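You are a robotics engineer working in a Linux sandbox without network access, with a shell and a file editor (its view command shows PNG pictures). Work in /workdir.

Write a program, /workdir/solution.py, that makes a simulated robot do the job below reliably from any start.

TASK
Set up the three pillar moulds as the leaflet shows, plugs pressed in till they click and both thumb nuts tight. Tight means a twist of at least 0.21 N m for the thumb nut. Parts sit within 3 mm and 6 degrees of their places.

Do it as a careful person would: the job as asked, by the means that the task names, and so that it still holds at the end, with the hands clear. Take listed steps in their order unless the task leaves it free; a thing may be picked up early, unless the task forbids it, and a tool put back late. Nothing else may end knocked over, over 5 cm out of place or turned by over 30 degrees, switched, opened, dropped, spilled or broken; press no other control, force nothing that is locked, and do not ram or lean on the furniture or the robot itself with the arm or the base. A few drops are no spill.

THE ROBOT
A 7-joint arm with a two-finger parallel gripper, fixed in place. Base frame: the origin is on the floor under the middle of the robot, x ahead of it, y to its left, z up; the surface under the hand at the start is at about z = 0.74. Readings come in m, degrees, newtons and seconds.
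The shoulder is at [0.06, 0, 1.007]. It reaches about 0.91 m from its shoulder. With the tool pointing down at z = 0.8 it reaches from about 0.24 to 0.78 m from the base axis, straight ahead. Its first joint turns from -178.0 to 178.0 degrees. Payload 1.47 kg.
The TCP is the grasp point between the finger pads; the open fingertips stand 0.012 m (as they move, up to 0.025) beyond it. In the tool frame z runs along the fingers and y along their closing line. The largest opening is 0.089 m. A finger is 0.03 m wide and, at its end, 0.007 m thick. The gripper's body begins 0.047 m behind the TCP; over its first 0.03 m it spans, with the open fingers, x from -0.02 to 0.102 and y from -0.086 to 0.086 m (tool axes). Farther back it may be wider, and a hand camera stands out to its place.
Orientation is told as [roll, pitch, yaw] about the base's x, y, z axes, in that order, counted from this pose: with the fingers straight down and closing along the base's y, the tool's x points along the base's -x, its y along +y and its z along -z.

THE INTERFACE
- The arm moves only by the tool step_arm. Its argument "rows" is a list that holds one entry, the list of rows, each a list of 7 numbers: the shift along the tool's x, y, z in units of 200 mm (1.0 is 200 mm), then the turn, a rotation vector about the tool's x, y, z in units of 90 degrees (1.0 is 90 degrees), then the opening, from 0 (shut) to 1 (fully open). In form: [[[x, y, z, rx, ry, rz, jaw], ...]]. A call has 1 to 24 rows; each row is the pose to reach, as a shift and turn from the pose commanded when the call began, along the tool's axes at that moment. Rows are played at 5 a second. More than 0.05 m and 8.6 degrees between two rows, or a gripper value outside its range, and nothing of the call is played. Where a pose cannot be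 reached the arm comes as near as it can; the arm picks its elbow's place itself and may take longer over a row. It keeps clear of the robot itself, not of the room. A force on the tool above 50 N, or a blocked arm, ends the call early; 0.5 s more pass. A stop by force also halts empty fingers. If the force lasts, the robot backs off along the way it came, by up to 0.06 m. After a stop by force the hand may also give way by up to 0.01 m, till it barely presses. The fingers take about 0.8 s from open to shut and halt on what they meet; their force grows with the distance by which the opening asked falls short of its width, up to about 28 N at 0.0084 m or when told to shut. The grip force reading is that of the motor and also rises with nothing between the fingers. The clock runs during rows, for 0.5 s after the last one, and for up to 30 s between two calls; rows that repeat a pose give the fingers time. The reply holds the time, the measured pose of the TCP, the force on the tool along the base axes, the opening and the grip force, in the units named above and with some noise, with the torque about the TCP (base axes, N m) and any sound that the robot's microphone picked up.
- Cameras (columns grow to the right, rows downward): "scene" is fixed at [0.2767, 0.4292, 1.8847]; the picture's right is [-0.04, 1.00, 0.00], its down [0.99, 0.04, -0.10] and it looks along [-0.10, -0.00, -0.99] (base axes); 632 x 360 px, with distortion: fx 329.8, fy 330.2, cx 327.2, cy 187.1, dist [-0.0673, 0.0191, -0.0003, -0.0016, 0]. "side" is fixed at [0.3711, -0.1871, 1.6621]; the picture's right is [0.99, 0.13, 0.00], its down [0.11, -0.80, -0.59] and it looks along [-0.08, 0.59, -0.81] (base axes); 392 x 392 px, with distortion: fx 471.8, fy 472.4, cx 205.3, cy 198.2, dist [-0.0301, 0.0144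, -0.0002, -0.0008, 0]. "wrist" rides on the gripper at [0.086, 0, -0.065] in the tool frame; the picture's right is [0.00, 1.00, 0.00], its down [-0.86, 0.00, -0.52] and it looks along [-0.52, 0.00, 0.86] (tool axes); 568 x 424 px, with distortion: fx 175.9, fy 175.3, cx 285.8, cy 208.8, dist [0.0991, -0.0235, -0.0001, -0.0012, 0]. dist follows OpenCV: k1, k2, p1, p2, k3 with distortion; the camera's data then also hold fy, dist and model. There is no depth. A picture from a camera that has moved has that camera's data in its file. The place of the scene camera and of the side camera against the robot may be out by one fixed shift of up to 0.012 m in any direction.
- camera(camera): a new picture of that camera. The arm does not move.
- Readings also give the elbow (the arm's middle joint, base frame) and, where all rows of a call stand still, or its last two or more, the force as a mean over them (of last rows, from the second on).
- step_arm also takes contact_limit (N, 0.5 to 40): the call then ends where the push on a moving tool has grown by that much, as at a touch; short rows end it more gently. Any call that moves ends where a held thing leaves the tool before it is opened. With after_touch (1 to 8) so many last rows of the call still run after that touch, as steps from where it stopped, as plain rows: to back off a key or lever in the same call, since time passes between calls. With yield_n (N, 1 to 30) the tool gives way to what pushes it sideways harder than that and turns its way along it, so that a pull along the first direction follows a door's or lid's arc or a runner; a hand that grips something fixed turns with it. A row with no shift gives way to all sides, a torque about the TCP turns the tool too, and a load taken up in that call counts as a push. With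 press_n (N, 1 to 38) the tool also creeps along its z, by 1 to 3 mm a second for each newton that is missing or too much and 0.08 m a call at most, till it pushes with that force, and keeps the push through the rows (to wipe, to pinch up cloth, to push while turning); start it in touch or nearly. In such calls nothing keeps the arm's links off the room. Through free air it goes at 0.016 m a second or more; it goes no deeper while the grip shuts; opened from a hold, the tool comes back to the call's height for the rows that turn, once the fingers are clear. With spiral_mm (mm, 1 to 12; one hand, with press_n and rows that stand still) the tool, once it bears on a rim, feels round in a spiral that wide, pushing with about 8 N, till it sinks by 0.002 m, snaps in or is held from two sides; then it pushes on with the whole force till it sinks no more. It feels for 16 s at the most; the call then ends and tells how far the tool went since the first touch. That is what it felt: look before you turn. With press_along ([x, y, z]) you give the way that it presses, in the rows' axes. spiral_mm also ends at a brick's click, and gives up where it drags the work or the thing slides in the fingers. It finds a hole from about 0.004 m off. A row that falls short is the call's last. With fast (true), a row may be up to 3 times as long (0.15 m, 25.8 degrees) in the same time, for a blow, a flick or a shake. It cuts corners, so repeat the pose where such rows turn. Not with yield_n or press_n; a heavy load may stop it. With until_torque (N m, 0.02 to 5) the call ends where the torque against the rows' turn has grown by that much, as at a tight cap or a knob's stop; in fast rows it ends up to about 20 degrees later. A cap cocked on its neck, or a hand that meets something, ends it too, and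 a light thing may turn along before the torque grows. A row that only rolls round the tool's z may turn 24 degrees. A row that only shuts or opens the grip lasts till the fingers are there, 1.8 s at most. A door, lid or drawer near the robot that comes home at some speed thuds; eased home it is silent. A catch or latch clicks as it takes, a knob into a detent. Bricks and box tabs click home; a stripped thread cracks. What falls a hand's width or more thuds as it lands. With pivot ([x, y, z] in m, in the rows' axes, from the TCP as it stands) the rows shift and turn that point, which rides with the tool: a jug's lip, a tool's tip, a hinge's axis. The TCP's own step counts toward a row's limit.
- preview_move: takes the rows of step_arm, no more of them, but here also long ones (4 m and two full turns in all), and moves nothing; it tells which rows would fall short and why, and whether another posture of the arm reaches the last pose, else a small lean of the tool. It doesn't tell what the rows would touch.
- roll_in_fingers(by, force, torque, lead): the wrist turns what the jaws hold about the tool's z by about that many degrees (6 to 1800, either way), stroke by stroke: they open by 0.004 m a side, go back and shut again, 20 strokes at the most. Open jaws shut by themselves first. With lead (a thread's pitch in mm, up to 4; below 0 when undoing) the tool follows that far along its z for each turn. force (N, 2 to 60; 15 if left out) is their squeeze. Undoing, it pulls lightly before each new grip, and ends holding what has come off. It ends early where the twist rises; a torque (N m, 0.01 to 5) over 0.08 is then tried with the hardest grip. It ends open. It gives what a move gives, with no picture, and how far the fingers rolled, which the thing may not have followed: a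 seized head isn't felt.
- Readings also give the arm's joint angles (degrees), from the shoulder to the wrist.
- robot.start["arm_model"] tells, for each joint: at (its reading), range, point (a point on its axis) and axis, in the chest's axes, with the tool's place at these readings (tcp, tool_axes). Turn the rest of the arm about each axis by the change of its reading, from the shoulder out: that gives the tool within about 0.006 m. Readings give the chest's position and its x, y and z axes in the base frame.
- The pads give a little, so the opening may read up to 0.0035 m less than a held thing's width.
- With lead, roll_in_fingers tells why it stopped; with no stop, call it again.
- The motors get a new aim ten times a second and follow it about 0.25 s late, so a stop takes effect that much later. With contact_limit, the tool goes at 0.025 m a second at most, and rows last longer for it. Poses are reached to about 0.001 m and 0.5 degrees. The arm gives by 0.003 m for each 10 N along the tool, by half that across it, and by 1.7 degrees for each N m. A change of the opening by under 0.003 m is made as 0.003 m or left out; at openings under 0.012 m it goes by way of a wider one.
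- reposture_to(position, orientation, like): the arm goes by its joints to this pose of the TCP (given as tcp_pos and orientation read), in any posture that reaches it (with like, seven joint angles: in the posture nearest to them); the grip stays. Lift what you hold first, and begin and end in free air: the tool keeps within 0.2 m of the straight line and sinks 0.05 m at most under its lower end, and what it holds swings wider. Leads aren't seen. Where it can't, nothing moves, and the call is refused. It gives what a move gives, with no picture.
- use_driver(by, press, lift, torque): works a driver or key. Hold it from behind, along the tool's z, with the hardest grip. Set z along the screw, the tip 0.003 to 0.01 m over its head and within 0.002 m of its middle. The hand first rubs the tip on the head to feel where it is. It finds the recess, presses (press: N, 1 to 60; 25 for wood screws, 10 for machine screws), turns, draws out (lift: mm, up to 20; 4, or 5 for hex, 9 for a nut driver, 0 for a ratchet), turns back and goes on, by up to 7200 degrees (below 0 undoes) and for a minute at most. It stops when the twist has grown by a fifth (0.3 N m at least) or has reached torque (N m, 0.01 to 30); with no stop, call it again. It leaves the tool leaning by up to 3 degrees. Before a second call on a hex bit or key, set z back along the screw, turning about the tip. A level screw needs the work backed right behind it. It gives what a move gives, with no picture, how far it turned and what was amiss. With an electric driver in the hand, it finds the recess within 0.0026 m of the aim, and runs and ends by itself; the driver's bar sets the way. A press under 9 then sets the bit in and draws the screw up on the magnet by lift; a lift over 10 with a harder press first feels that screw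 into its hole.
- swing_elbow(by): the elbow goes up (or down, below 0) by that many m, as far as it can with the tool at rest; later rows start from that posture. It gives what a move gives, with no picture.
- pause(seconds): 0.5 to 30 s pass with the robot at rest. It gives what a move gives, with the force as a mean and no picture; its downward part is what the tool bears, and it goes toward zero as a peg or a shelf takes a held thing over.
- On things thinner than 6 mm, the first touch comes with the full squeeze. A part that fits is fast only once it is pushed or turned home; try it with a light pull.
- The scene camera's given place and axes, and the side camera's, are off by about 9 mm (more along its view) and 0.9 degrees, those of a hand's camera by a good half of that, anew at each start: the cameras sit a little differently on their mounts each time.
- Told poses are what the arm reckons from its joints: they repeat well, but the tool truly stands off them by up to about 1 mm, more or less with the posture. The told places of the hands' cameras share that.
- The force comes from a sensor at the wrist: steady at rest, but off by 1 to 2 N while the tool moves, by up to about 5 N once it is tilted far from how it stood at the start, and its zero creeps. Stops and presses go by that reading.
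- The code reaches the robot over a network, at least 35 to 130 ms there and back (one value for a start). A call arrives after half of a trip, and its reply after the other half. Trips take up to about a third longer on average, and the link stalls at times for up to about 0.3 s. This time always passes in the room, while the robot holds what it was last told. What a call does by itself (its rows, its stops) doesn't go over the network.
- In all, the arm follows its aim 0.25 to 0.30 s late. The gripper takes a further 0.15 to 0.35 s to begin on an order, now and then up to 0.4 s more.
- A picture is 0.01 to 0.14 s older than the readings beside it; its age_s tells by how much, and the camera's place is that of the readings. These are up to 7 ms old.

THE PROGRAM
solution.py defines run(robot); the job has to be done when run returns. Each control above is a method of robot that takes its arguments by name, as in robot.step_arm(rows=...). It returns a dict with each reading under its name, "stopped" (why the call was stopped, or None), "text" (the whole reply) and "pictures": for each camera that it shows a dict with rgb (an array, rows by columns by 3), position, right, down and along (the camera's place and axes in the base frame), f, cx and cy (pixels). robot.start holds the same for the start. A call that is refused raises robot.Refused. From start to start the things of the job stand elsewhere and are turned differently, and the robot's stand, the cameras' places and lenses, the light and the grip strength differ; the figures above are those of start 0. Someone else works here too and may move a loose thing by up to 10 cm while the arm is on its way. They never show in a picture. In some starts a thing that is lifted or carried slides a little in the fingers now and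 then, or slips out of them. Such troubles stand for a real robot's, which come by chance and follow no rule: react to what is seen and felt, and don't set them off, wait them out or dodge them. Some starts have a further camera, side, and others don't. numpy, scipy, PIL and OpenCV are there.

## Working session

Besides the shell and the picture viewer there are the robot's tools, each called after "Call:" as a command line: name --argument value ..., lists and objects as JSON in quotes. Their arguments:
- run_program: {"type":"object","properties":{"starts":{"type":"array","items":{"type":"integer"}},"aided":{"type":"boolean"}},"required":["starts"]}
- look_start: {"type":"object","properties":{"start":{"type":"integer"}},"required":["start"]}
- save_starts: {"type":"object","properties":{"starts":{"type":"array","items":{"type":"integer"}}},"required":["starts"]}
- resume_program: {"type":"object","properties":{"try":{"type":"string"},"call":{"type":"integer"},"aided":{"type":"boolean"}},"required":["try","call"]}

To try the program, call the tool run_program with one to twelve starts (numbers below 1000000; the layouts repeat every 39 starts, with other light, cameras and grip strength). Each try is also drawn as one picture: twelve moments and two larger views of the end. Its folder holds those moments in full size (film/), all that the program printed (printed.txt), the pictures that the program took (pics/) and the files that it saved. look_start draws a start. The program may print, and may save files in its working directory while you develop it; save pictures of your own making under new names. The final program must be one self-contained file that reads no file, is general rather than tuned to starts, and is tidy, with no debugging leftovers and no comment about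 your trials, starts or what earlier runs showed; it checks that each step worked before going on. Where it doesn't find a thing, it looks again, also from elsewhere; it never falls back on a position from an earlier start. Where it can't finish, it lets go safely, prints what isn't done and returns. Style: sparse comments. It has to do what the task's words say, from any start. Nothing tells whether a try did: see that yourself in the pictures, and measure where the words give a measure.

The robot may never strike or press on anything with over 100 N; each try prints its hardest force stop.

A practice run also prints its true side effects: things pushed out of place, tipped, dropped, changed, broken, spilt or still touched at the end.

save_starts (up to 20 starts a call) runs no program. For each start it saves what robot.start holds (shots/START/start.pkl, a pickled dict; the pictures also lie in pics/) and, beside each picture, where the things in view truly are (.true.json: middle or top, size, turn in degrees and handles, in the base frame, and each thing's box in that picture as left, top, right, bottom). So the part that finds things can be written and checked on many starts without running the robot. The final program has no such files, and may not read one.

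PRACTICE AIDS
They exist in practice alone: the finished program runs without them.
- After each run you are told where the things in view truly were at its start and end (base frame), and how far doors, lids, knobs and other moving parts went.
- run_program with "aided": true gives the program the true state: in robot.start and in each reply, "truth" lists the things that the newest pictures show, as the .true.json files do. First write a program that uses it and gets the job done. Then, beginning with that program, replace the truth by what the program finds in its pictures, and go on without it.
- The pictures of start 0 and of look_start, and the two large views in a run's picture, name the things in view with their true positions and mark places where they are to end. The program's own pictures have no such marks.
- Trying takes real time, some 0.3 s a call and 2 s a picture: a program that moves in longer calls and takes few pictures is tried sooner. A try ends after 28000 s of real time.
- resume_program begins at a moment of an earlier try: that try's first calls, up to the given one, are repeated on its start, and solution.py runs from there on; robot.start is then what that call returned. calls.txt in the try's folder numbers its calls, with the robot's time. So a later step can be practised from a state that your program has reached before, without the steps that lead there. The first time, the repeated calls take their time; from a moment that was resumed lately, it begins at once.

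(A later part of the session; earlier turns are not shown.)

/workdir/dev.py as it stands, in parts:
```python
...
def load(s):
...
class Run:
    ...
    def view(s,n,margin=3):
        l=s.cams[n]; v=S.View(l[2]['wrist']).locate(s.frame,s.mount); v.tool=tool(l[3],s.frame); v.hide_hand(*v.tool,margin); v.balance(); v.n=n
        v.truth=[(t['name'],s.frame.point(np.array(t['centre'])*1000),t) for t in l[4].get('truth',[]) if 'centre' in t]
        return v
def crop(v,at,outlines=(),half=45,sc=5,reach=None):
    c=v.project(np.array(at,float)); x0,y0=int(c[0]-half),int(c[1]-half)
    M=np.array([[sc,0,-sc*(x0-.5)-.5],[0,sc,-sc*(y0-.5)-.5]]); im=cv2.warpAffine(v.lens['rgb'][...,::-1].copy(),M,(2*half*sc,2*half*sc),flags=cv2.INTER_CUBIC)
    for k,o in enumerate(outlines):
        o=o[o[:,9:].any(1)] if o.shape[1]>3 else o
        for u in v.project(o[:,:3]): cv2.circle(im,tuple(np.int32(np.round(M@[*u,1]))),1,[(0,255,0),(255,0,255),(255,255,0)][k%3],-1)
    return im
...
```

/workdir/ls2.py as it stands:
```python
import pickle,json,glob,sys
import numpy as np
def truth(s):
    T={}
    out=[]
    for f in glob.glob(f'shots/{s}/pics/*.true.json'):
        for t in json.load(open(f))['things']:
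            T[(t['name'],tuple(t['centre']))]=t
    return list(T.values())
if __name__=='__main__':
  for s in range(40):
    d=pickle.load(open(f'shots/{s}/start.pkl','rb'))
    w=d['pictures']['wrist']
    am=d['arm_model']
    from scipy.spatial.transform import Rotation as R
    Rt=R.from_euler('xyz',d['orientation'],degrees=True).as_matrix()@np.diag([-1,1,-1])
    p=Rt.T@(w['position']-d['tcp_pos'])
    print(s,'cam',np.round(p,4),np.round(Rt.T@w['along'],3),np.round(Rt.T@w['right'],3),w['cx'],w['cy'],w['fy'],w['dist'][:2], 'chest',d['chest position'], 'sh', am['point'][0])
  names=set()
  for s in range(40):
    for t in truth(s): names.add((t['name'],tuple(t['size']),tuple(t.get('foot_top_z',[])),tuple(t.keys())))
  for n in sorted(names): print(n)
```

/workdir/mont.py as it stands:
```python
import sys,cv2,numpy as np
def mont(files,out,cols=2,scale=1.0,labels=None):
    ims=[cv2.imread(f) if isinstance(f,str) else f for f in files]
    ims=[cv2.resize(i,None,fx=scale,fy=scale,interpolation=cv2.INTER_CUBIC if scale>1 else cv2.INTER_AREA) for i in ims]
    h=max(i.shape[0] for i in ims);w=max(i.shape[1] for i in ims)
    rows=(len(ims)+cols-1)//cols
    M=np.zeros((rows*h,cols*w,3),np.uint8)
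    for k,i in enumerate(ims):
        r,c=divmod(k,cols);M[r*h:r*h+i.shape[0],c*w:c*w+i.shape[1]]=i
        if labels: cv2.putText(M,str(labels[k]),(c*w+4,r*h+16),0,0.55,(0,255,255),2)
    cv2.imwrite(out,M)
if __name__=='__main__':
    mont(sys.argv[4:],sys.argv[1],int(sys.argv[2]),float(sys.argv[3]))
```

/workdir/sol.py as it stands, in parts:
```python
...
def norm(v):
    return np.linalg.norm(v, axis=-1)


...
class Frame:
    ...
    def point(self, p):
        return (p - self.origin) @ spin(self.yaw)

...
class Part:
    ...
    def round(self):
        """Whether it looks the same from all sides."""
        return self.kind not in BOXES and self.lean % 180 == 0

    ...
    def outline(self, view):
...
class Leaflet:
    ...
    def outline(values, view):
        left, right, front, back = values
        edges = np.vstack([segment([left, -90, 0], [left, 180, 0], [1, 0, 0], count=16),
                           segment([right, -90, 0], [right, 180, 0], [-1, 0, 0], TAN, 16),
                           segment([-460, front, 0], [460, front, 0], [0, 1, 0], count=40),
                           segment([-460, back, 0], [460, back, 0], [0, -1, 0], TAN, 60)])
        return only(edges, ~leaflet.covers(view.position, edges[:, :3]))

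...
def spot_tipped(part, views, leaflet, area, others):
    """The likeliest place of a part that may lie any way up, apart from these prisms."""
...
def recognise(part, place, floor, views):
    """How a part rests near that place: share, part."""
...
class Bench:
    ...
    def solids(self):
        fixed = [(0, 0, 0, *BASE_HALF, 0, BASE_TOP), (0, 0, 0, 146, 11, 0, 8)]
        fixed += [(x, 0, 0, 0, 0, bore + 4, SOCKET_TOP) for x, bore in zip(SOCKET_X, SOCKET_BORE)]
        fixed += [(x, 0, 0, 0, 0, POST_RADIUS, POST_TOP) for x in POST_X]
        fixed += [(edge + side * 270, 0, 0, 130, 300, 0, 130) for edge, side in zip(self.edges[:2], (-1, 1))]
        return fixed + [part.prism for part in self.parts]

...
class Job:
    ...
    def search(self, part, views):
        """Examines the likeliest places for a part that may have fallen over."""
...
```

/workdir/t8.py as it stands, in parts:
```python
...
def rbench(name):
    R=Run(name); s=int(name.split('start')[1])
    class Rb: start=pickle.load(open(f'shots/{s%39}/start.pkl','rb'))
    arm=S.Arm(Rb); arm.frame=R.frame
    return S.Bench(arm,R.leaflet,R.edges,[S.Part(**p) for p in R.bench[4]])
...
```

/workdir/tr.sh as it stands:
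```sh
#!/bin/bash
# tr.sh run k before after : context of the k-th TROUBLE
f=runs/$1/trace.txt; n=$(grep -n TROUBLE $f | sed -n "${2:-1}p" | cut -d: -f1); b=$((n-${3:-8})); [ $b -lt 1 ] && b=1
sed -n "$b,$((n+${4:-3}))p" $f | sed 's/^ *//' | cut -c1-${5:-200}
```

View /workdir/runs/026_start20/film.png

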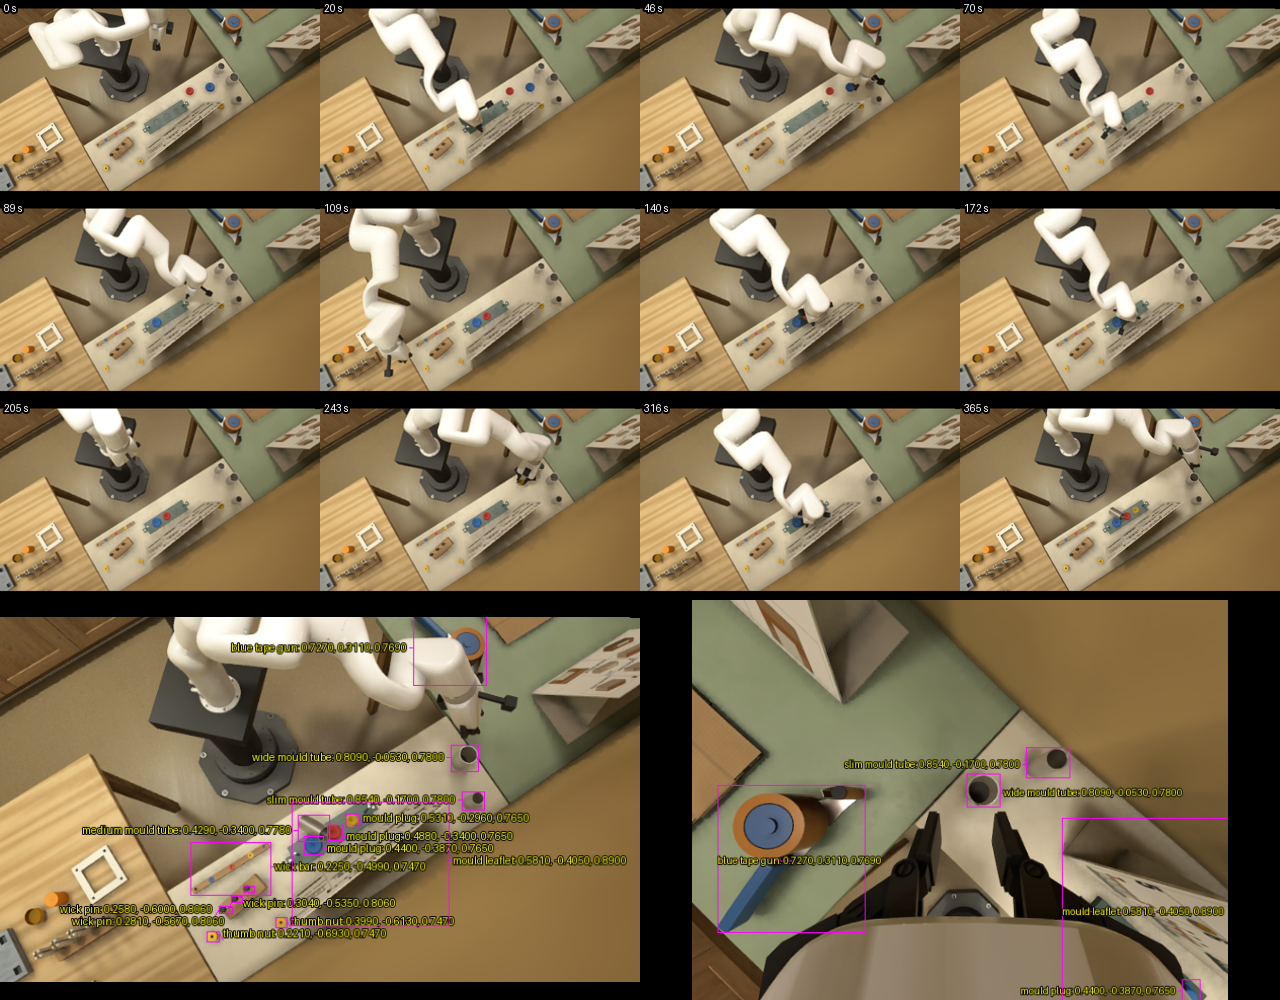

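```bash
cd /workdir && ./tr.sh 026_start20 2 14 4 200 | cut -c1-190; echo ....; ./tr.sh 026_start20 3 42 2 200 | cut -c1-190
```

```text
= measure (0.08 red plug[ -6.1  -1.9  21.4 149.8   0. ])
.#101 t183 step  p[ -5.   -0.3  66.4 149.8   0. ] w36.4 F[-0.1  0.4  0.2] q[-43   5  -3 -51]  
!#102 t185 step {'contact_limit': 4} p[ -5.2   0.1  56.3 150.3   0. ] w36.4 F[-0.7  0.5  0.5] q[-43   5  -3 -51] 8: TOUCH 
!#103 t188 step {'press_n': 30, 'spiral_mm': 4} p[ -4.9  -0.5  50.6 149.6   0.5] w36.4 F[-0.4  0.2  0.3] q[-43   5  -3 -51] 2: it sank and bears again, or is held from two sides {'went since
!#104 t191 step {'press_n': 25} p[ -5.    0.   50.2 149.6   0.4] w36.4 F[-10.7   8.4  24.5] q[-43   5  -3 -51]  
!#105 t194 step {'press_n': 38} p[ -5.   -0.5  48.8 149.6   0.3] w36.4 F[-17.9  13.7  37.4] q[-43   5  -3 -51]  {'heard': 'snap'}
> let_go red plug*[ -5.   0.  12. 150.]
.#106 t196 step  p[ -5.2  -0.6  48.7 149.5   0.2] w48.4 F[-0.4  0.4  0.3] q[-43   5  -3 -51]  
.#107 t197 step  p[ -4.6  -0.2  67.3 149.5   0.7] w48.4 F[-0.3  0.1  0.2] q[-43   5  -2 -52]  
> confirm red plug*[ -5.   0.  12. 150.]
#108 cam TRUE mould plug [-5.8  0.  25. ] rel [ 0.6 -0.4 42.3] tilt 0 yaw 159
= measure (1.00 red plug*[ -5.3  -0.5  11.8 150. ])
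> transfer M(yellow plug[-300.6  118.4    0.     0. ] y75 turn0 slant30 c76 -> yellow plug[-275.5  -59.4    0.    15. ])
> pick M(yellow plug[-300.6  118.4    0.     0. ] y75 turn0 slant30 c76 -> yellow plug[-275.5  -59.4    0.    15. ])
TROUBLE there is no clear way for the hand
> back_off
.#109 t200 step  p[ -5.2  -0.6 190.1 149.5   0.5] w40.5 F[-0.3  0.1  0.1] q[-43   5  -1 -52]  
> straighten
.#110 t203 step  p[  25.9 -244.   399.2   96.1   -0.1] w40.5 F[-0.3  0.6  0.2] q[-48   6   3  -4]  
....
.#167 t300 step  p[-410.3  -65.5   74.8  135.     0. ] w43.3 F[-0.7  0.2  0.3] q[-6  8 -7  3]  
> check_hold ([-0.7  0.7  0. ] [-0.7 -0.7  0. ]) (0 -3 3)
#168 cam TRUE medium mould tube [-410.2  -67.2   40. ] rel [-1.3 -1.1 34.8] tilt 0 yaw 35
= measure (0.70 medium tube[-409.5  -66.    -0.   135. ])
= measure (0.70 medium tube[-409.5  -66.    -0.   135. ])
= measure (0.38 medium tube[-411.7  -64.5   -0.   135. ])
> fit_tube medium tube*[ -5.   0.  25. 145.]
> slide_on medium tube*[ -5.   0.  25. 145.] 11.00 12
> carry medium tube*[ -5.   0.  25. 145.] 19.00
.#169 t306 step  p[ -5.2   0.2 126.7 144.9  -0.4] w43.3 F[-2.6  1.   0.2] q[-41   2  -1 -47]  
> check_hold ([-0. -0. -1.] [-0.6 -0.8  0. ]) (0 4 8 12)
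#170 cam TRUE medium mould tube [ 4.8 -7.7 80. ] rel [-12.4  -0.7  46.8] tilt 35 yaw 45
= measure (0.15 medium tube[ -2.7   1.1  50.7 144.9  -0.4])
= measure (0.16 medium tube[ -4.4  -1.2  50.7 144.8  -0.4])
= measure (0.04 medium tube[ -1.9   2.3  43.1 144.9  -0.4])
= measure (0.05 medium tube[ -1.4   3.   40.9 144.9  -0.4])
.#171 t307 step  p[ -6.   -0.2 118.2 144.8   0. ] w43.3 F[-1.9  0.2 -0.2] q[-41   2  -1 -47]  
!#172 t308 step {'contact_limit': 3.0} p[ -6.6  -0.1 118.1 144.8  -0.1] w43.3 F[-0.7  0.1 -0.3] q[-41   2  -1 -47] 3: TOUCH 
!#173 t316 step {'press_n': 12, 'spiral_mm': 4} p[ -5.   -4.6  87.1 143.1  -7.7] w43.3 F[-1.4 -0.4  0.3] q[-37   0  -6 -41] 2: it sank and bears again, or is held from two sides {'went since
!#174 t318 step {'contact_limit': 3.0} p[ -5.3  -5.   94.2 144.4  -1.3] w43.3 F[-0.6  0.2 -0.8] q[-40   2  -2 -46] 5: TOUCH 
> let_go medium tube*[ -5.   0.  25. 145.]
.#175 t319 step  p[ -4.7  -4.3  94.2 144.9  -1.3] w55.6 F[-0.6  0.1  0.2] q[-40   2  -2 -46]  
.#176 t321 step  p[ -4.8  -4.7 154.1 144.9  -1.3] w55.6 F[-0.8  0.2 -0.1] q[-40   2  -2 -47]  
> confirm medium tube*[ -5.   0.  25. 145.]
#177 cam TRUE mould plug [-5.8  0.  25. ] rel [  6.4   3.2 129. ] tilt 0 yaw 159
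= measure (0.35 medium tube*[ -7.4  -3.4  27.2 145. ])
> look_round [ -5.   0. 105.]
.#178 t322 step  p[ -6.    1.1 176.8 149.7  -9.8] w39.6 F[-0.7  0.3  0.1] q[-37   1  -8 -46]  
!#179 t324 step {'contact_limit': 5} p[ -6.    0.9 156.2 150.2  -9.8] w39.6 F[-0.7  0.   0.1] q[-37   1  -9 -46]  
#180 cam TRUE mould plug [-5.8  0.  25. ] rel [ 21.8  -0.7 129.4] tilt 0 yaw 159
.#181 t329 step  p[ -4.5   0.4 176.9  44.7  -9.9] w39.6 F[-0.4  0.   0. ] q[-34 -10  12  43]  
!#182 t331 step {'contact_limit': 5} p[ -4.2   0.8 156.8  45.3  -9.9] w39.6 F[-0.3  0.   0.3] q[-34  -9  12  42]  
#183 cam TRUE mould plug [-5.8  0.  25. ] rel [ 21.   -1.1 130.1] tilt 0 yaw 159
.#184 t334 step  p[ -3.8  -0.7 176.5 -45.2 -10.3] w39.6 F[-0.4  0.4  0.3] q[-21 -21  15 130]  
!#185 t335 swin {'by': 0.2} p[ -3.9  -0.6 176.6 -45.1 -10.3] w39.6 F[-0.6  0.5  0.4] T-0.03 q[-21 -21  15 129]  {'out of reach, approached': 'row 1'}
!#186 t337 step {'contact_limit': 5} p[ -4.1  -0.4 157.4 -45.   -9.8] w39.6 F[-0.7 -0.1  0.6] q[-21 -21  16 129]  
#187 cam TRUE mould plug [-5.8  0.  25. ] rel [ 21.1   1.1 130.7] tilt 0 yaw 159
= measure (0.16 medium tube*[ -6.4   1.6  22.2 145. ])
= measure (0.18 medium tube*[ -8.5   1.3  26.9 145. ])
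= measure (0.13 medium tube*[ -2.5   1.8  48.9 145. ])
= measure (0.11 medium tube*[ -6.6  -3.7  55.4 145. ])
= measure (0.13 medium tube*[-12.   -3.   62.5 145. ])
TROUBLE the medium tube is not where it was put
> back_off
.#188 t338 step  p[ -3.3  -0.8 190.8 -45.2 -10.1] w39.6 F[-0.8  0.5  0.1] q[-20 -22  14 130]  
```

```bash
cd /workdir && cat dev.py | head -60; grep -n "^.#16[0-9]\|^!#16[0-9]" runs/026_start20/trace.txt | cut -c1-200 | tail; grep -n "#16[0-9] " runs/026_start20/trace.txt | cut -c1-170 | tail -5; sed -n '168,171p' runs/026_start20/calls.txt | cut -c1-600
```

```text
import pickle,glob,os,sys,time,re
import numpy as np, cv2
from mont import mont
np.set_printoptions(precision=2,suppress=True,linewidth=170)
def build():
    src=''.join(open(f).read() for f in sorted(glob.glob('/workdir/src/[a-w]_*.py')))
    open('/workdir/sol.py','w').write(src)
build()
import sol as S
from ls2 import truth
def survey(s):
    f=sorted(glob.glob(f'runs/*_start{s}/log.pkl'))[0]
    o,y,L=pickle.load(open(f,'rb'))
    return S.Frame(o,y),L
def draw(v,P,sc=2,col=(0,255,255),im=None,px=False):
    if im is None: im=cv2.resize(v.lens['rgb'][...,::-1],None,fx=sc,fy=sc,interpolation=cv2.INTER_CUBIC)
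    for u in (P if px else v.project(P)).reshape(-1,2):
        if abs(u).max()<2000: cv2.circle(im,(int((u[0]+.5)*sc),int((u[1]+.5)*sc)),1,col,-1)
    return im
def tool(r,frame):
    a=S.Arm.__new__(S.Arm); a.reply=r; a.frame=frame
    return a.tcp,a.axes,a.width
def load(s):
    fr,L=survey(s)
    L=[l for l in L if l[0] in('base','survey')]
    V=[S.View(c) for t_,k,c,r in L]
    a,b=S.spot_base(V[0])[1],S.spot_base(V[4])[1]
    fr=S.Frame((a.origin+b.origin)/2,(a.yaw+b.yaw)/2)
    for v,l in zip(V,L): v.locate(fr).hide_hand(*tool(l[3],fr),12)
    f,m,sh=S.calibrate(V,fr)
    for v,l in zip(V,L): v.free[:]=1; v.locate(f,m).hide_hand(*tool(l[3],f))
    return f,m,sh,V,L
def true_parts(s,f):
    out={}
    for t in truth(s%39):
        n=t['name']; p=f.point(np.array(t['centre'])*1000); y=S.wrap(t['yaw']-f.yaw)
        if 'plug' in n: k='plug%d'%int(np.argmin(abs(np.array([38,46,54])-1000*max(t['size'][:2]))))
        elif 'tube' in n: k='tube%d'%['slim','medium','wide'].index(n.split()[0])
        elif n in('thumb nut','wick pin','wick bar','pin block'): k=n.split()[1]
        elif n=='mould leaflet': k='leaflet'
        else: continue
        out.setdefault(k,[]).append((p,y))
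    return out
import functools
def cached(s):
    fn=f'cache/{s}.pkl'
    if not os.path.exists(fn):
        f,m,sh,V,L=load(s); os.makedirs('cache',exist_ok=True); pickle.dump((f.origin,f.yaw,m),open(fn,'wb'))
    o,y,m=pickle.load(open(fn,'rb')); f=S.Frame(o,y)
    L=[l for l in survey(s)[1] if l[0] in('base','survey')]
    V=[S.View(l[2]).locate(f,m) for l in L]
    for v,l in zip(V,L): v.hide_hand(*tool(l[3],f)); v.balance()
    return f,m,V,L
COL=[(0,200,255),(0,0,255),(255,80,0),(0,90,160),(0,160,0),(255,0,255),(0,0,0),(160,160,0),(120,120,255),(255,180,120),(120,120,120),(0,255,0),(128,0,128)]
def scatter(D,fx,xr,yr,size=800):
    im=np.full((size,size,3),255,np.uint8)
    px=lambda x,y:(int((x-xr[0])/(xr[1]-xr[0])*size),int(size-(y-yr[0])/(yr[1]-yr[0])*size))
    for r,ax in ((xr,0),(yr,1)):
        st=10**np.floor(np.log10((r[1]-r[0])/3))
        for g in np.arange(np.ceil(r[0]/st)*st,r[1],st):
392:    .#165 t295 step  p[-410.2  -66.1  115.4  135.     0. ] w55.6 F[-0.8  0.2  0.1] q[-6  8 -6  3]  
394:      !#166 t298 step {'contact_limit': 5} p[-410.4  -65.5   74.7  135.     0. ] w55.6 F[-0.6  0.1  0.3] q[-6  8 -7  3]  
395:    .#167 t300 step  p[-410.3  -65.5   74.8  135.     0. ] w43.3 F[-0.7  0.2  0.3] q[-6  8 -7  3]  
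397:      #168 cam TRUE medium mould tube [-410.2  -67.2   40. ] rel [-1.3 -1.1 34.8] tilt 0 yaw 35
404:        .#169 t306 step  p[ -5.2   0.2 126.7 144.9  -0.4] w43.3 F[-2.6  1.   0.2] q[-41   2  -1 -47]  
168 300.2 s camera
169 306.1 s step_arm
170 306.2 s camera
171 307.3 s step_arm
```

```bash
cd /workdir && sed -n '60,100p' dev.py; cat mont.py; python3 - <<'E'
from dev import *
L,_=pickle.load(open('runs/026_start20/log.pkl','rb'))
ims=[l[2]['wrist']['rgb'][60:330,150:420,::-1] for l in L if l[1]=='cam' and l[0] in (168,170)]
cv2.imwrite('o.png',cv2.resize(np.hstack(ims),None,fx=1.6,fy=1.6))
for l in L:
    if l[0]==170: print([t for t in l[4]['truth'] if 'medium' in t['name']])
E
```

```text
        for g in np.arange(np.ceil(r[0]/st)*st,r[1],st):
            a,b=(px(g,yr[0]),px(g,yr[1])) if ax==0 else (px(xr[0],g),px(xr[1],g))
            cv2.line(im,a,b,(220,220,220)); cv2.putText(im,'%.2g'%(g if abs(g)>1e-9 else 0),(a[0]+2,a[1]-3),0,.4,(0,0,0))
    for i,(k,a) in enumerate(D.items()):
        for x,y in zip(*fx(a)): cv2.circle(im,px(x,y),1,COL[i%13],-1)
        cv2.putText(im,k,(size-80,20+16*i),0,.55,COL[i%13],2)
    return im
class Run:
    def __init__(s,name):
        s.log,s.bench=pickle.load(open(f'runs/{name}/log.pkl','rb'))
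        s.cams={l[0]:l for l in s.log if l[1]=='cam'}
        o,y,s.mount=list(s.cams.values())[-1][5]; s.frame=S.Frame(o,y)
        if s.bench: s.leaflet=S.Leaflet(s.bench[0],s.bench[1]); s.edges=s.bench[2]
    def view(s,n,margin=3):
        l=s.cams[n]; v=S.View(l[2]['wrist']).locate(s.frame,s.mount); v.tool=tool(l[3],s.frame); v.hide_hand(*v.tool,margin); v.balance(); v.n=n
        v.truth=[(t['name'],s.frame.point(np.array(t['centre'])*1000),t) for t in l[4].get('truth',[]) if 'centre' in t]
        return v
def crop(v,at,outlines=(),half=45,sc=5,reach=None):
    c=v.project(np.array(at,float)); x0,y0=int(c[0]-half),int(c[1]-half)
    M=np.array([[sc,0,-sc*(x0-.5)-.5],[0,sc,-sc*(y0-.5)-.5]]); im=cv2.warpAffine(v.lens['rgb'][...,::-1].copy(),M,(2*half*sc,2*half*sc),flags=cv2.INTER_CUBIC)
    for k,o in enumerate(outlines):
        o=o[o[:,9:].any(1)] if o.shape[1]>3 else o
        for u in v.project(o[:,:3]): cv2.circle(im,tuple(np.int32(np.round(M@[*u,1]))),1,[(0,255,0),(255,0,255),(255,255,0)][k%3],-1)
    return im
def true_part(R,t):
    name,c,d=t; kind=name.split()[-1]
    if kind not in S.STEPS: return None
    w=d['size'][0]*1000
    p=S.Part(kind,int(round((w-{'plug':38,'tube':36}.get(kind,w))/8)),c,S.wrap(d['yaw']-R.frame.yaw)); p.at=c-[0,0,p.height/2]
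    if abs(p.at[2])<1.5: p.at[2]=0
    p.tilt=d['tilt']
    return p
def nearest(R,v):
    return min([p for p in (true_part(R,t) for t in v.truth) if p],key=lambda p:S.norm(p.at+[0,0,S.GRIP_Z[p.kind]+25]-v.tool[0]))
import sys,cv2,numpy as np
def mont(files,out,cols=2,scale=1.0,labels=None):
    ims=[cv2.imread(f) if isinstance(f,str) else f for f in files]
    ims=[cv2.resize(i,None,fx=scale,fy=scale,interpolation=cv2.INTER_CUBIC if scale>1 else cv2.INTER_AREA) for i in ims]
    h=max(i.shape[0] for i in ims);w=max(i.shape[1] for i in ims)
    rows=(len(ims)+cols-1)//cols
    M=np.zeros((rows*h,cols*w,3),np.uint8)
    for k,i in enumerate(ims):
        r,c=divmod(k,cols);M[r*h:r*h+i.shape[0],c*w:c*w+i.shape[1]]=i
        if labels: cv2.putText(M,str(labels[k]),(c*w+4,r*h+16),0,0.55,(0,255,255),2)
    cv2.imwrite(out,M)
if __name__=='__main__':
    mont(sys.argv[4:],sys.argv[1],int(sys.argv[2]),float(sys.argv[3]))
[{'name': 'medium mould tube', 'centre': [0.475, -0.342, 0.82], 'size': [0.044, 0.044, 0.08], 'yaw': -90.0, 'tilt': 35, 'foot_top_z': [0.773, 0.867]}]
```

View /workdir/o.png

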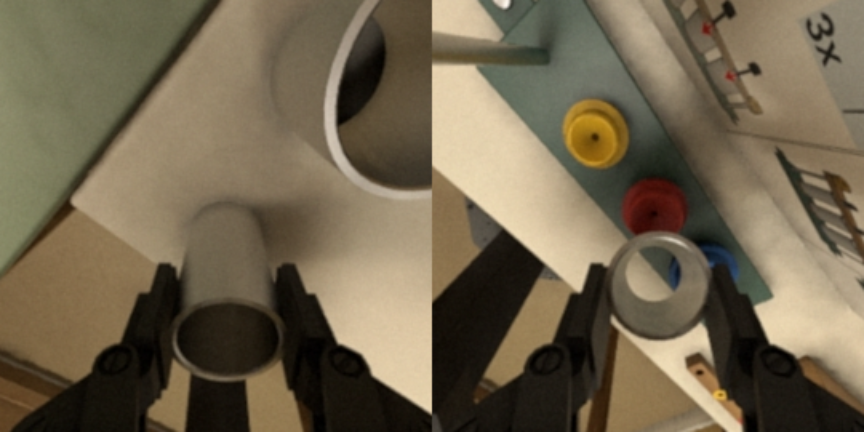

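```bash
cd /workdir && cat > t15.py <<'E'
import glob,re,sys,numpy as np
rows=[]
for f in sorted(glob.glob('runs/0[12]*_start*/trace.txt')):
    L=open(f).read().split('\n'); first=None; n=0
    for i,l in enumerate(L):
        if '> check_hold' in l and i+1<len(L):
            m=re.search(r'#(\d+) cam TRUE (.*?) \[(.*?)\] rel \[(.*?)\] tilt (\d+)',L[i+1])
            if not m: continue
            rel=np.array(m[4].split(),float); tilt=int(m[5])
            if '-1.] [' in l.replace(' ]',']') and '(0 4 8 12' in l:
                if first and first[0]==m[2]:
                    d=rel-first[1]; rows.append((f[5:-10],m[1],m[2],d,tilt))
            else: first=(m[2],rel)
print(len(rows))
for r in rows:
    if np.linalg.norm(r[3])>2 or r[4]>3: print(r[0],r[1],r[2],r[3].round(1),r[4])
E
python3 t15.py
```

```text
433
017_start0 180 wick bar [0.2 0.1 2.5] 1
017_start1 131 wide mould tube [-0.5  0.7  3.6] 0
017_start11 232 thumb nut [-1.  -0.6  2.8] 179
017_start12 69 mould plug [-1.   2.   0.5] 1
017_start12 133 wick bar [-0.7 -2.3  1.4] 0
017_start12 175 thumb nut [ 0.3 -2.5  0.6] 0
017_start12 210 thumb nut [-2.1  2.   1.1] 0
017_start12 225 thumb nut [-0.4 -1.9  0.7] 0
017_start2 86 mould plug [0.2 0.8 5.2] 2
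017_start7 86 slim mould tube [-0.8 -0.6 10.5] 1
017_start7 178 wick bar [ 0.3 -0.5  6.1] 0
017_start8 54 mould plug [0.3 0.3 6.6] 1
018_start35 38 mould plug [-2.   0.4  1.1] 1
018_start35 55 mould plug [-0.8 -1.7  0.7] 0
021_start17 57 mould plug [1.6 1.7 0.5] 0
021_start17 73 mould plug [-0.1 -2.   0.7] 0
021_start17 238 thumb nut [2.3 0.  0.1] 1
022_start35 39 mould plug [-2.1  0.8  0. ] 0
022_start35 114 mould plug [-1.1  1.9  0.5] 0
026_start20 57 mould plug [ 3.2  4.3 16.5] 19
026_start20 170 medium mould tube [-11.1   0.4  12. ] 35
026_start26 40 mould plug [-0.3  0.3  6.2] 1
026_start26 165 thumb nut [ 0.8 -0.2  3.3] 1
026_start36 99 mould plug [0.4 1.2 3.2] 1
```

```bash
cd /workdir && ./tr.sh 026_start33 1 9 0 200 | cut -c1-190; echo ...; grep -n "recognise\|> transfer" runs/026_start33/trace.txt | tail -6 | cut -c1-200; ./tr.sh 026_start33 2 7 2 200 | cut -c1-190; grep -h "left the tool" runs/02[126]_*/trace.txt | grep -v TROUBLE | cut -c1-220 | sed 's/^ *//'
```

```text
> check_hold ([-0.3  1.   0. ] [-1.  -0.3  0. ]) (0 -3 3)
#90 cam TRUE slim mould tube [ 83.5 -62.3  40. ] rel [-0.2 -0.2 34.3] tilt 0 yaw 86
= measure (0.63 slim tube[ 84.1 -62.    0.  105.3   0.1])
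= measure (0.65 slim tube[ 84.1 -62.    0.  105.3   0.1])
= measure (0.29 slim tube[ 83.3 -59.4   0.  105.3   0.1])
> fit_tube slim tube*[-66.   0.  25. 140.]
> slide_on slim tube*[-66.   0.  25. 140.] 11.00 12
> carry slim tube*[-66.   0.  25. 140.] 19.00
!#91 t158 step  p[ 64.4 -54.4 122.6 109.6   0. ] w0.0 F[-0.3 -0.1  0. ] q[56  7  0 -2] 4: the held thing left the tool 
TROUBLE stopped in row 4: the held thing left the tool; the commanded pose is now the measured one
...
306:> transfer M(wide tube[-398.2   37.1    0.     0. ] y140 turn0 slant20 c24 -> wide tube*[62.  0. 25. 10.])
350:> transfer M(medium tube[-282.2  143.1    0.     0. ] y-90 turn0 slant-20 c50 -> medium tube*[ -5.   0.  25. 155.])
397:> transfer M(bar[343.9 -80.    0.    1.1] y1 turn0 slant0 c2 -> bar*[  0.   0. 105.   0.])
440:> transfer M(nut[408.3   0.7   0.    0. ] y65 turn0 slant0 c1 -> nut*[-112.     0.   128.   214.5])
504:> transfer M(nut[439.1 120.2   0.    0. ] y35 turn0 slant0 c1 -> nut*[112.    0.  128.  190.3])
601:> transfer M(pin[269.5  47.5   8.    0. ] y45 turn0 slant0 c1 -> pin*[-66.   0.  21. 160.])
> reach_down [267.9  46.6 134.1  45.    0. ] pin[267.9  46.6   8.   45. ]
!#284 t826 step {'contact_limit': 5} p[267.4  46.1 133.6  44.7   0. ] w26.4 F[ 0.6 -0.8  1. ] q[16 21 -6 41]  
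.#285 t828 step  p[267.7  46.2 133.5  44.7   0. ] w14.9 F[0.3 0.  0.8] q[16 21 -6 41]  
> check_hold ([0.7 0.7 0. ] [-0.7  0.7  0. ]) (0 -3 3)
> fit_pin pin*[-66.   0.  21. 160.]
> carry pin*[-66.   0.  21. 160.] 112.00
!#286 t832 step  p[120.4 -59.9 144.7  95.9  -0.3] w0.0 F[ 0.2 -0.6  0.9] q[28 27  6  0] 15: the held thing left the tool 
TROUBLE stopped in row 15: the held thing left the tool; the commanded pose is now the measured one
> back_off
!#287 t833 step  p[120.2 -59.8 144.8  96.   -0.3] w12.0 F[ 0.2 -0.5  0.8] q[28 27  6  0]  {'heard': 'thud, thud'}
!#273 t624 step  p[254.7  87.9 166.6 195.1   9.5] w0.0 F[ 0.3 -1.1  1.6] q[   8   22   -6 -123] 7: the held thing left the tool {'heard': 'thud'}
!#164 t302 step  p[ -0.  -38.2 167.7 180.1   0. ] w0.0 F[ 0.3  0.5 -0.1] q[ 75  -2   0 -61] 17: the held thing left the tool {'heard': 'thud'}
!#189 t378 step  p[426.6 -60.5  46.8  58.8   0. ] w0.0 F[-0.2 -0.7  0.3] q[-39 -16   7 -29] 8: the held thing left the tool 
!#91 t162 step  p[-74.7  -9.1 126.2 138.4  -0.1] w0.0 F[-0.2  0.1 -0.2] q[ 28  39  -8 -22] 8: the held thing left the tool 
!#164 t293 step  p[304.7 -74.8 101.6   3.9   0.2] w0.0 F[0.  0.  0.1] q[ 37 -25   9  47] 5: the held thing left the tool 
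!#171 t341 step  p[159.  -60.2 102.5   7.6   0.5] w0.0 F[ 0.4  0.3 -0.6] q[ 28 -38  -9  80] 4: the held thing left the tool 
!#269 t803 step  p[354.1  43.2 178.6  50.    0.4] w0.0 F[-0.8  0.7 -0.5] q[12  5 -2 13] 4: the held thing left the tool 
!#58 t98 step  p[ -5.6  -0.8  71.5 149.7   0.2] w0.0 F[-0.3  0.6  0.2] q[-45   7  -4 -50] 1: the held thing left the tool 
!#261 t806 step  p[220.7 -60.4 144.3  65.8   0.3] w0.0 F[-0.1 -0.2 -0.3] q[12  8  0 -1] 12: the held thing left the tool {'heard': 'thud'}
!#91 t158 step  p[ 64.4 -54.4 122.6 109.6   0. ] w0.0 F[-0.3 -0.1  0. ] q[56  7  0 -2] 4: the held thing left the tool 
!#286 t832 step  p[120.4 -59.9 144.7  95.9  -0.3] w0.0 F[ 0.2 -0.6  0.9] q[28 27  6  0] 15: the held thing left the tool 
!#183 t339 step  p[205.7 -67.8  49.9   4.    0.4] w0.0 F[0.6 0.6 0.5] q[12 14  1 67] 7: the held thing left the tool 
!#230 t416 step  p[429.8 -52.6  47.1  50.3   0. ] w0.0 F[0.2 1.1 0.3] q[ 30 -30  17 -17] 5: the held thing left the tool 
!#308 t681 step  p[192.3 -26.9  77.4 114.2  -0.2] w0.0 F[1.  0.5 0.5] q[ 21   8   0 -40] 24: the held thing left the tool 
```

```bash
cd /workdir && cat > t16.py <<'E'
from dev import *
import sys
for f in sorted(glob.glob('runs/%s_start*/trace.txt'%sys.argv[1])):
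    L=open(f).read().split('\n')
    if not any('left the tool' in l for l in L): continue
    try: R=Run(f.split('/')[1])
    except Exception as e: continue
    for i,l in enumerate(L):
        m=re.search(r'!#(\d+) t(\d+).* p\[(.*?)\].*left the tool',l)
        if not m: continue
        n=int(m[1]); p=np.array(m[3].split(),float)
        tr=[x for x in L[:i] if '> transfer' in x or '> pick' in x][-1]
        kind=re.search(r'(plug|tube|bar|nut|pin)',tr)[1]
        def things(ns):
            d=[]
            for k in ns:
                for t in R.cams[k][4].get('truth',[]):
                    if t['name'].split()[-1]==kind and 'centre' in t:
                        c=R.frame.point(np.array(t['centre'])*1000)
                        if all(S.norm(c-e[0])>6 for e in d): d.append((c,t['tilt']))
            return d
        before=things([k for k in R.cams if k<n]); after=things([k for k in R.cams if k>n][:8])
        new=[a for a in after if all(S.norm(a[0]-b[0])>6 or abs(a[1]-b[1])>10 for b in before)]
        print(f[5:-10],n,kind,p.round(0),'->',[(str((c-[*p[:2],0]).round(0)),t) for c,t in new])
E
python3 t16.py '0[12]*'
```

```text
015_start0 105 plug [-325.    6.  186.  140.   -0.] -> []
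015_start1 110 plug [-157.    2.  188.  161.    0.] -> []
015_start2 104 plug [-44.  62. 154. 270.   0.] -> []
017_start10 100 tube [-219.  -60.   92.  139.    0.] -> [('[-58.  26.  40.]', 0)]
017_start12 149 nut [379. -60.  50.  56.   0.] -> [('[54.  8.  7.]', 0)]
017_start7 100 tube [-280.   32.   90.  130.   -0.] -> [('[-51.  54.  40.]', 0)]
017_start8 116 tube [-131.  -56.  132.  160.  -10.] -> [('[-64.  19.  40.]', 0)]
018_start15 269 pin [ 62. -60. 179.  84.   0.] -> [('[-109.  -16.    5.]', 87)]
018_start30 129 tube [-263.   -2.   96.  -80.  -30.] -> [('[-0. 63. 40.]', 0)]
018_start6 36 nut [111. -63. 108. 198. -10.] -> [('[ -9. -14.  14.]', 90)]
021_start4 273 nut [255.  88. 167. 195.  10.] -> [('[-67.  73.  10.]', 0)]
022_start11 164 bar [ -0. -38. 168. 180.   0.] -> [('[  9. -22.   7.]', 180)]
022_start15 189 nut [427. -60.  47.  59.   0.] -> [('[60.  3.  7.]', 0)]
022_start19 91 tube [-75.  -9. 126. 138.  -0.] -> [('[-46. -50.  40.]', 0)]
022_start21 164 bar [305. -75. 102.   4.   0.] -> [('[  31. -343. -733.]', 0)]
022_start23 171 bar [159. -60. 102.   8.   0.] -> []
022_start6 269 pin [354.  43. 179.  50.   0.] -> []
023_start20 37 plug [-310.   20.   90.  123.    0.] -> [('[11. 17. 12.]', 0), ('[125. -10.  12.]', 0), ('[ 15. -65.  12.]', 0)]
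023_start20 204 nut [423. -12.  48.  83.   0.] -> [('[  9. -29.   7.]', 0)]
026_start20 58 plug [ -6.  -1.  72. 150.   0.] -> [('[-0.  1. 26.]', 0)]
026_start26 261 pin [221. -60. 144.  66.   0.] -> [('[-108.   -4.    5.]', 87)]
026_start33 91 tube [ 64. -54. 123. 110.   0.] -> []
026_start33 286 pin [120. -60. 145.  96.  -0.] -> [('[ -21. -265. -689.]', 87)]
026_start36 183 bar [206. -68.  50.   4.   0.] -> [('[60. -2.  7.]', 0)]
026_start36 230 nut [430. -53.  47.  50.   0.] -> [('[-4. 44.  7.]', 0)]
026_start36 308 nut [192. -27.  77. 114.  -0.] -> [('[10. -5.  7.]', 0)]
```

```bash
cd /workdir && cat t8.py | head -40; grep -n "#19[0-9] cam\|#20[0-9] cam\|spot_tipped\|> search\|> examine" runs/026_start20/trace.txt | tail -14 | cut -c1-150; cat > t17.py <<'E'
from dev import *
from t8 import rbench
R=Run('026_start20')
ns=[n for n in R.cams if n>188]; V=[R.view(n) for n in ns]
print(ns,[ (t[1].round(1),t[2]['tilt']) for t in V[3].truth if 'medium' in t[0]])
b=rbench(R); p=S.Part('tube',1,np.zeros(3))
for taken in (b.solids(),[o.prism for o in b.parts]):
    taken=list(taken)
    for k in range(3):
        pl=S.spot_tipped(p,V,R.leaflet,R.edges,taken); print(pl); taken.append((*pl[:2],0,0,0,25,0))
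W=[R.view(n) for n in (180,183,187)]
c=[t[1] for t in V[3].truth if 'medium' in t[0]][0]
for fl in (0,12):
    sh,seen=S.recognise(p,c+[5,-5,0],fl,W); print(sh,seen.waist,seen.yaw,seen.lean)
cv2.imwrite('o.png',np.hstack([crop(v,c,[seen.outline(v)],half=60,sc=3) for v in W+[V[3]]]))
E
python3 t17.py
```

```text
from dev import *
def rbench(name):
    R=Run(name); s=int(name.split('start')[1])
    class Rb: start=pickle.load(open(f'shots/{s%39}/start.pkl','rb'))
    arm=S.Arm(Rb); arm.frame=R.frame
    return S.Bench(arm,R.leaflet,R.edges,[S.Part(**p) for p in R.bench[4]])
def plan(b,sc=1.0):
    im=np.full((int(420*sc),int(1060*sc),3),255,np.uint8); px=lambda p:np.int32(np.stack([(p[...,0]+530)*sc,(260-p[...,1])*sc],-1))
    l,r,f,k=b.edges; cv2.polylines(im,[px(np.array([[l,f],[r,f],[r,k],[l,k]]))],True,(150,150,150))
    g=S.plane_grid(np.arange(-530,530,1/sc),260-np.arange(0,420,1/sc),0)[:im.shape[0],:im.shape[1]]
    for p in b.solids()[:7]+b.solids()[9:]: im[S.beside(g,p)<0]=(200,200-int(p[6]),200-int(p[6]))
    cv2.polylines(im,[px(b.leaflet.face([-210,210],[0,300]).reshape(-1,3)[[0,1,3,2]])],True,(0,0,255))
    for p in b.loose(): cv2.putText(im,p.kind[:2]+str(p.size),tuple(px(p.at)),0,.4,(0,0,0))
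    return im
if __name__=='__main__':
    ims=[]
    for s,kind in ((4,'bar'),(17,'nut'),(29,'nut'),(35,'plug')):
        b=rbench(f'018_start{s}'); ims.append(plan(b,.6)); print(s,'shoulder',b.arm.shoulder)
        for p in b.loose(kind):
            print(' ',p,p.at,p.yaw,'dist',S.norm((p.at-b.arm.shoulder)[:2]).round(),[(round(g.yaw),g.tilt,g.along,round(g.cost)) for g in b.grasps(p,S.TILTS)])
    cv2.imwrite('o.png',np.vstack([np.hstack(ims[:2]),np.hstack(ims[2:])]))
187:  > examine red plug[-4.7 -0.7  0.   0. ] [-4.7 -0.7  0. ]
200:    = spot_tipped [-3.7  0.3 22.8]
447:  #194 cam TRUE wick pin [340.6  21.8  66. ] rel [-84.4 -97.6 154.9] tilt 1 yaw -170
450:  #197 cam TRUE wick pin [262.2   8.3  66. ] rel [-44.1 -31.4 176.3] tilt 1 yaw -170
452:  #199 cam TRUE wick pin [262.2   8.3  66. ] rel [ -8.2 113.3 191.7] tilt 1 yaw -170
454:  #201 cam TRUE mould leaflet [-25.8 111.7 150. ] rel [104.4 -16.3 142.6] tilt 0 yaw 5
456:  #203 cam TRUE mould leaflet [-25.8 111.7 150. ] rel [ 54.7 147.3 126.3] tilt 0 yaw 5
458:  #205 cam TRUE wide mould tube [-435.8   23.3   40. ] rel [  31.2 -107.8  241.9] tilt 0 yaw -108
460:  #207 cam TRUE wide mould tube [-435.8   23.3   40. ] rel [-63.   29.1 194.4] tilt 0 yaw -108
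479:  > search medium tube[0. 0. 0. 0.] [7]
480:    = spot_tipped [214.5 163.6  22. ]
481:    > examine medium tube[0. 0. 0. 0.] [214.5 163.6  22. ]
[194, 197, 199, 201, 203, 205, 207] [(array([ 36. , -41.6,  38. ]), 63)]Traceback (most recent call last):
  File "/workdir/t17.py", line 6, in <module>
    b=rbench(R); p=S.Part('tube',1,np.zeros(3))
  File "/workdir/t8.py", line 3, in rbench
    R=Run(name); s=int(name.split('start')[1])
  File "/workdir/dev.py", line 69, in __init__
    s.log,s.bench=pickle.load(open(f'runs/{name}/log.pkl','rb'))
                              ~~~~^^^^^^^^^^^^^^^^^^^^^^^^^^^^^
FileNotFoundError: [Errno 2] No such file or directory: 'runs/<dev.Run object at 0x7f211340d2b0>/log.pkl'
```

```bash
cd /workdir && sed -i "s/b=rbench(R)/b=rbench('026_start20')/" t17.py && python3 t17.py
```

```text
[194, 197, 199, 201, 203, 205, 207] [(array([ 36. , -41.6,  38. ]), 63)]
[214.45 163.62  22.  ]
[  18.45 -114.38   22.  ]
[ 18.45 -60.38  22.  ]
[214.45 163.62  22.  ]
[  18.45 -114.38   22.  ]
[ 18.45 -60.38  22.  ]
0.2534246575342466 [ 38.12 -45.14  22.  ] 113.58608043542799 90.0
0.2961672473867596 [ 37.92 -44.93  34.  ] 123.55459794918552 90.0
```

View /workdir/o.png

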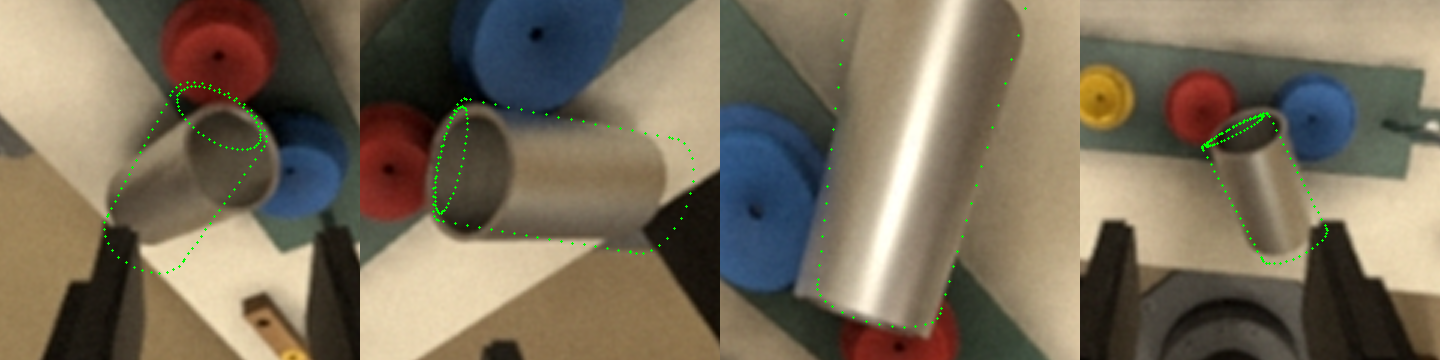

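```bash
cd /workdir && cat > t18.py <<'E'
import glob,re,sys,numpy as np,collections
D=collections.defaultdict(list)
for f in sorted(glob.glob('runs/02[1-9]_start*/trace.txt')):
    L=open(f).read().split('\n')
    for i,l in enumerate(L):
        if '> check_hold' in l and '(0 4 8 12' in l:
            ms=[re.search(r'measure \(([\d.]+) (?:\w+ )?(plug|tube|bar|nut)',x) for x in L[i+2:i+6]]
            if all(ms): D[ms[0][2]].append((max(float(m[1]) for m in ms),f[5:-10],L[i+1].split()[0]))
for k,v in D.items(): print(k,len(v),np.percentile([x[0] for x in v],[10,50]),sorted(v)[:6])
E
python3 t18.py; cat t3.py | head -50
```

```text
plug 89 [0.74 0.9 ] [(0.3, '026_start20', '#57'), (0.33, '021_start4', '#87'), (0.45, '026_start36', '#99'), (0.58, '026_start20', '#138'), (0.61, '022_start24', '#88'), (0.65, '022_start35', '#131')]
tube 75 [0.45 0.65] [(0.16, '026_start20', '#170'), (0.32, '026_start28', '#109'), (0.34, '026_start32', '#90'), (0.35, '022_start19', '#153'), (0.38, '022_start16', '#133'), (0.41, '026_start25', '#104')]
bar 23 [0.738 0.84 ] [(0.68, '022_start24', '#153'), (0.72, '021_start17', '#139'), (0.73, '021_start4', '#181'), (0.77, '022_start19', '#168'), (0.77, '026_start25', '#155'), (0.8, '022_start16', '#149')]
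nut 55 [0.98 1.  ] [(0.82, '021_start17', '#238'), (0.86, '022_start23', '#333'), (0.95, '022_start23', '#222'), (0.95, '022_start23', '#349'), (0.98, '022_start15', '#235'), (0.98, '026_start32', '#192')]
from dev import *
B=pickle.load(open('bases.pkl','rb'))
def bench(s):
    class R: start=pickle.load(open(f'shots/{s}/start.pkl','rb'))
    arm=S.Arm(R); logs=[l for l in sorted(glob.glob(f'runs/*_start*/log.pkl')) if int(re.search(r'start(\d+)',l)[1])==s and l[5:8]>'013']
    fn=f'cache/b{s}.pkl'
    if logs and not os.path.exists(fn):
        r=Run(logs[-1].split('/')[1]+'/'[:0])
        if r.bench: pickle.dump((r.frame.origin,r.frame.yaw,r.leaflet.at,r.leaflet.yaw),open(fn,'wb'))
    lf=None
    if os.path.exists(fn): o,y,la,ly=pickle.load(open(fn,'rb')); f=S.Frame(o,y); lf=S.Leaflet(la,ly)
    elif glob.glob(f'runs/011_start{s}/log.pkl'): f,m,V,L=cached(s); lf=S.find_leaflet(V); pickle.dump((f.origin,f.yaw,lf.at,lf.yaw),open(fn,'wb'))
    else: o,yaw=B[s]; f=S.Frame(np.array([o[0]*1000,o[1]*1000,740]),np.round(np.degrees(yaw)/45)*45-90)
    arm.frame=f; T=true_parts(s,f)
    if lf is None:
        lf=S.Leaflet(np.array([0,110.,0]),0)
        for p,y in T.get('leaflet',[]): lf=S.Leaflet((p-47.5*S.heading(y+90))*[1,1,0],y)
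    parts=[S.Part(k.rstrip('012'),int(k[-1]) if k[-1] in '012' else 0,p*[1,1,0]+[0,0,8*(k=='pin')],y if k=='bar' else 0) for k,l in T.items() if k not in('leaflet','block') for p,y in l]
    P=np.array([p.at for p in parts if p.kind=='pin']); d=max([a-b for a in P for b in P],key=S.norm)
    return S.Bench(arm,lf,np.array([-485,485,-114,max(207,max(p.at[1]+p.radius+1 for p in parts))]),parts+[S.Part("block",0,P.mean(0)*[1,1,0],S.bearing(d),seated=True)])
H={'plug':23,'tube':27,'bar':39,'nut':16,'pin':120}
def simulate(b,verbose=False):
    out=[]; pose=np.array([0,-20,300,90,0.]); pose[3]=S.bearing(pose[:3]-b.arm.shoulder)
    try:
        for _ in range(25):
            if not b.loose(): break
            m=b.next_move()
            part,g,goal=m.part,m.grasp,m.goal
            if part.round: part.yaw=m.yaw
            P=g.pose(part); Q=g.pose(goal); C=S.raised(Q,H[part.kind] if goal.seated else 18)
            if verbose or not goal.seated or m.cost>25: out.append('%s%d%s %d/%d>%d/%d:%d'%(part.kind[:2],part.size,'' if goal.seated else '*(%d,%d,l%d)'%(*goal.at[:2],goal.lean),P[3],P[4],Q[3],Q[4],m.cost))
            b.route(pose,b.above(P,part),part.width+12); load=(part.points-P[:3])@S.tool_axes(P)
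            w=np.array(b.without(part).route(P,C,part.width,load)); pose=C
            assert S.norm(np.diff(w[:,:3],axis=0)).max()<49.5
            if goal.seated and goal.kind=='nut': goal.at[2]=120
            if not goal.seated and not goal.tipped: goal=goal.resting(goal.waist,goal.yaw,0)
            b=b.without(part).plus(goal)
    except S.Trouble as e: out.append('FAIL '+str(e)[:28]+str([(str(p),p.at[:2].round().tolist(),p.lean,round(p.yaw)) for p in sorted(b.loose(),key=lambda p:S.STEPS.index(p.kind))][:2]))
    return '|'.join(out)
if __name__=='__main__':
  for s in map(int,sys.argv[1:]):
    t=time.time(); r=simulate(bench(s)); print(s,r,'%.0fs'%(time.time()-t),flush=True)
```

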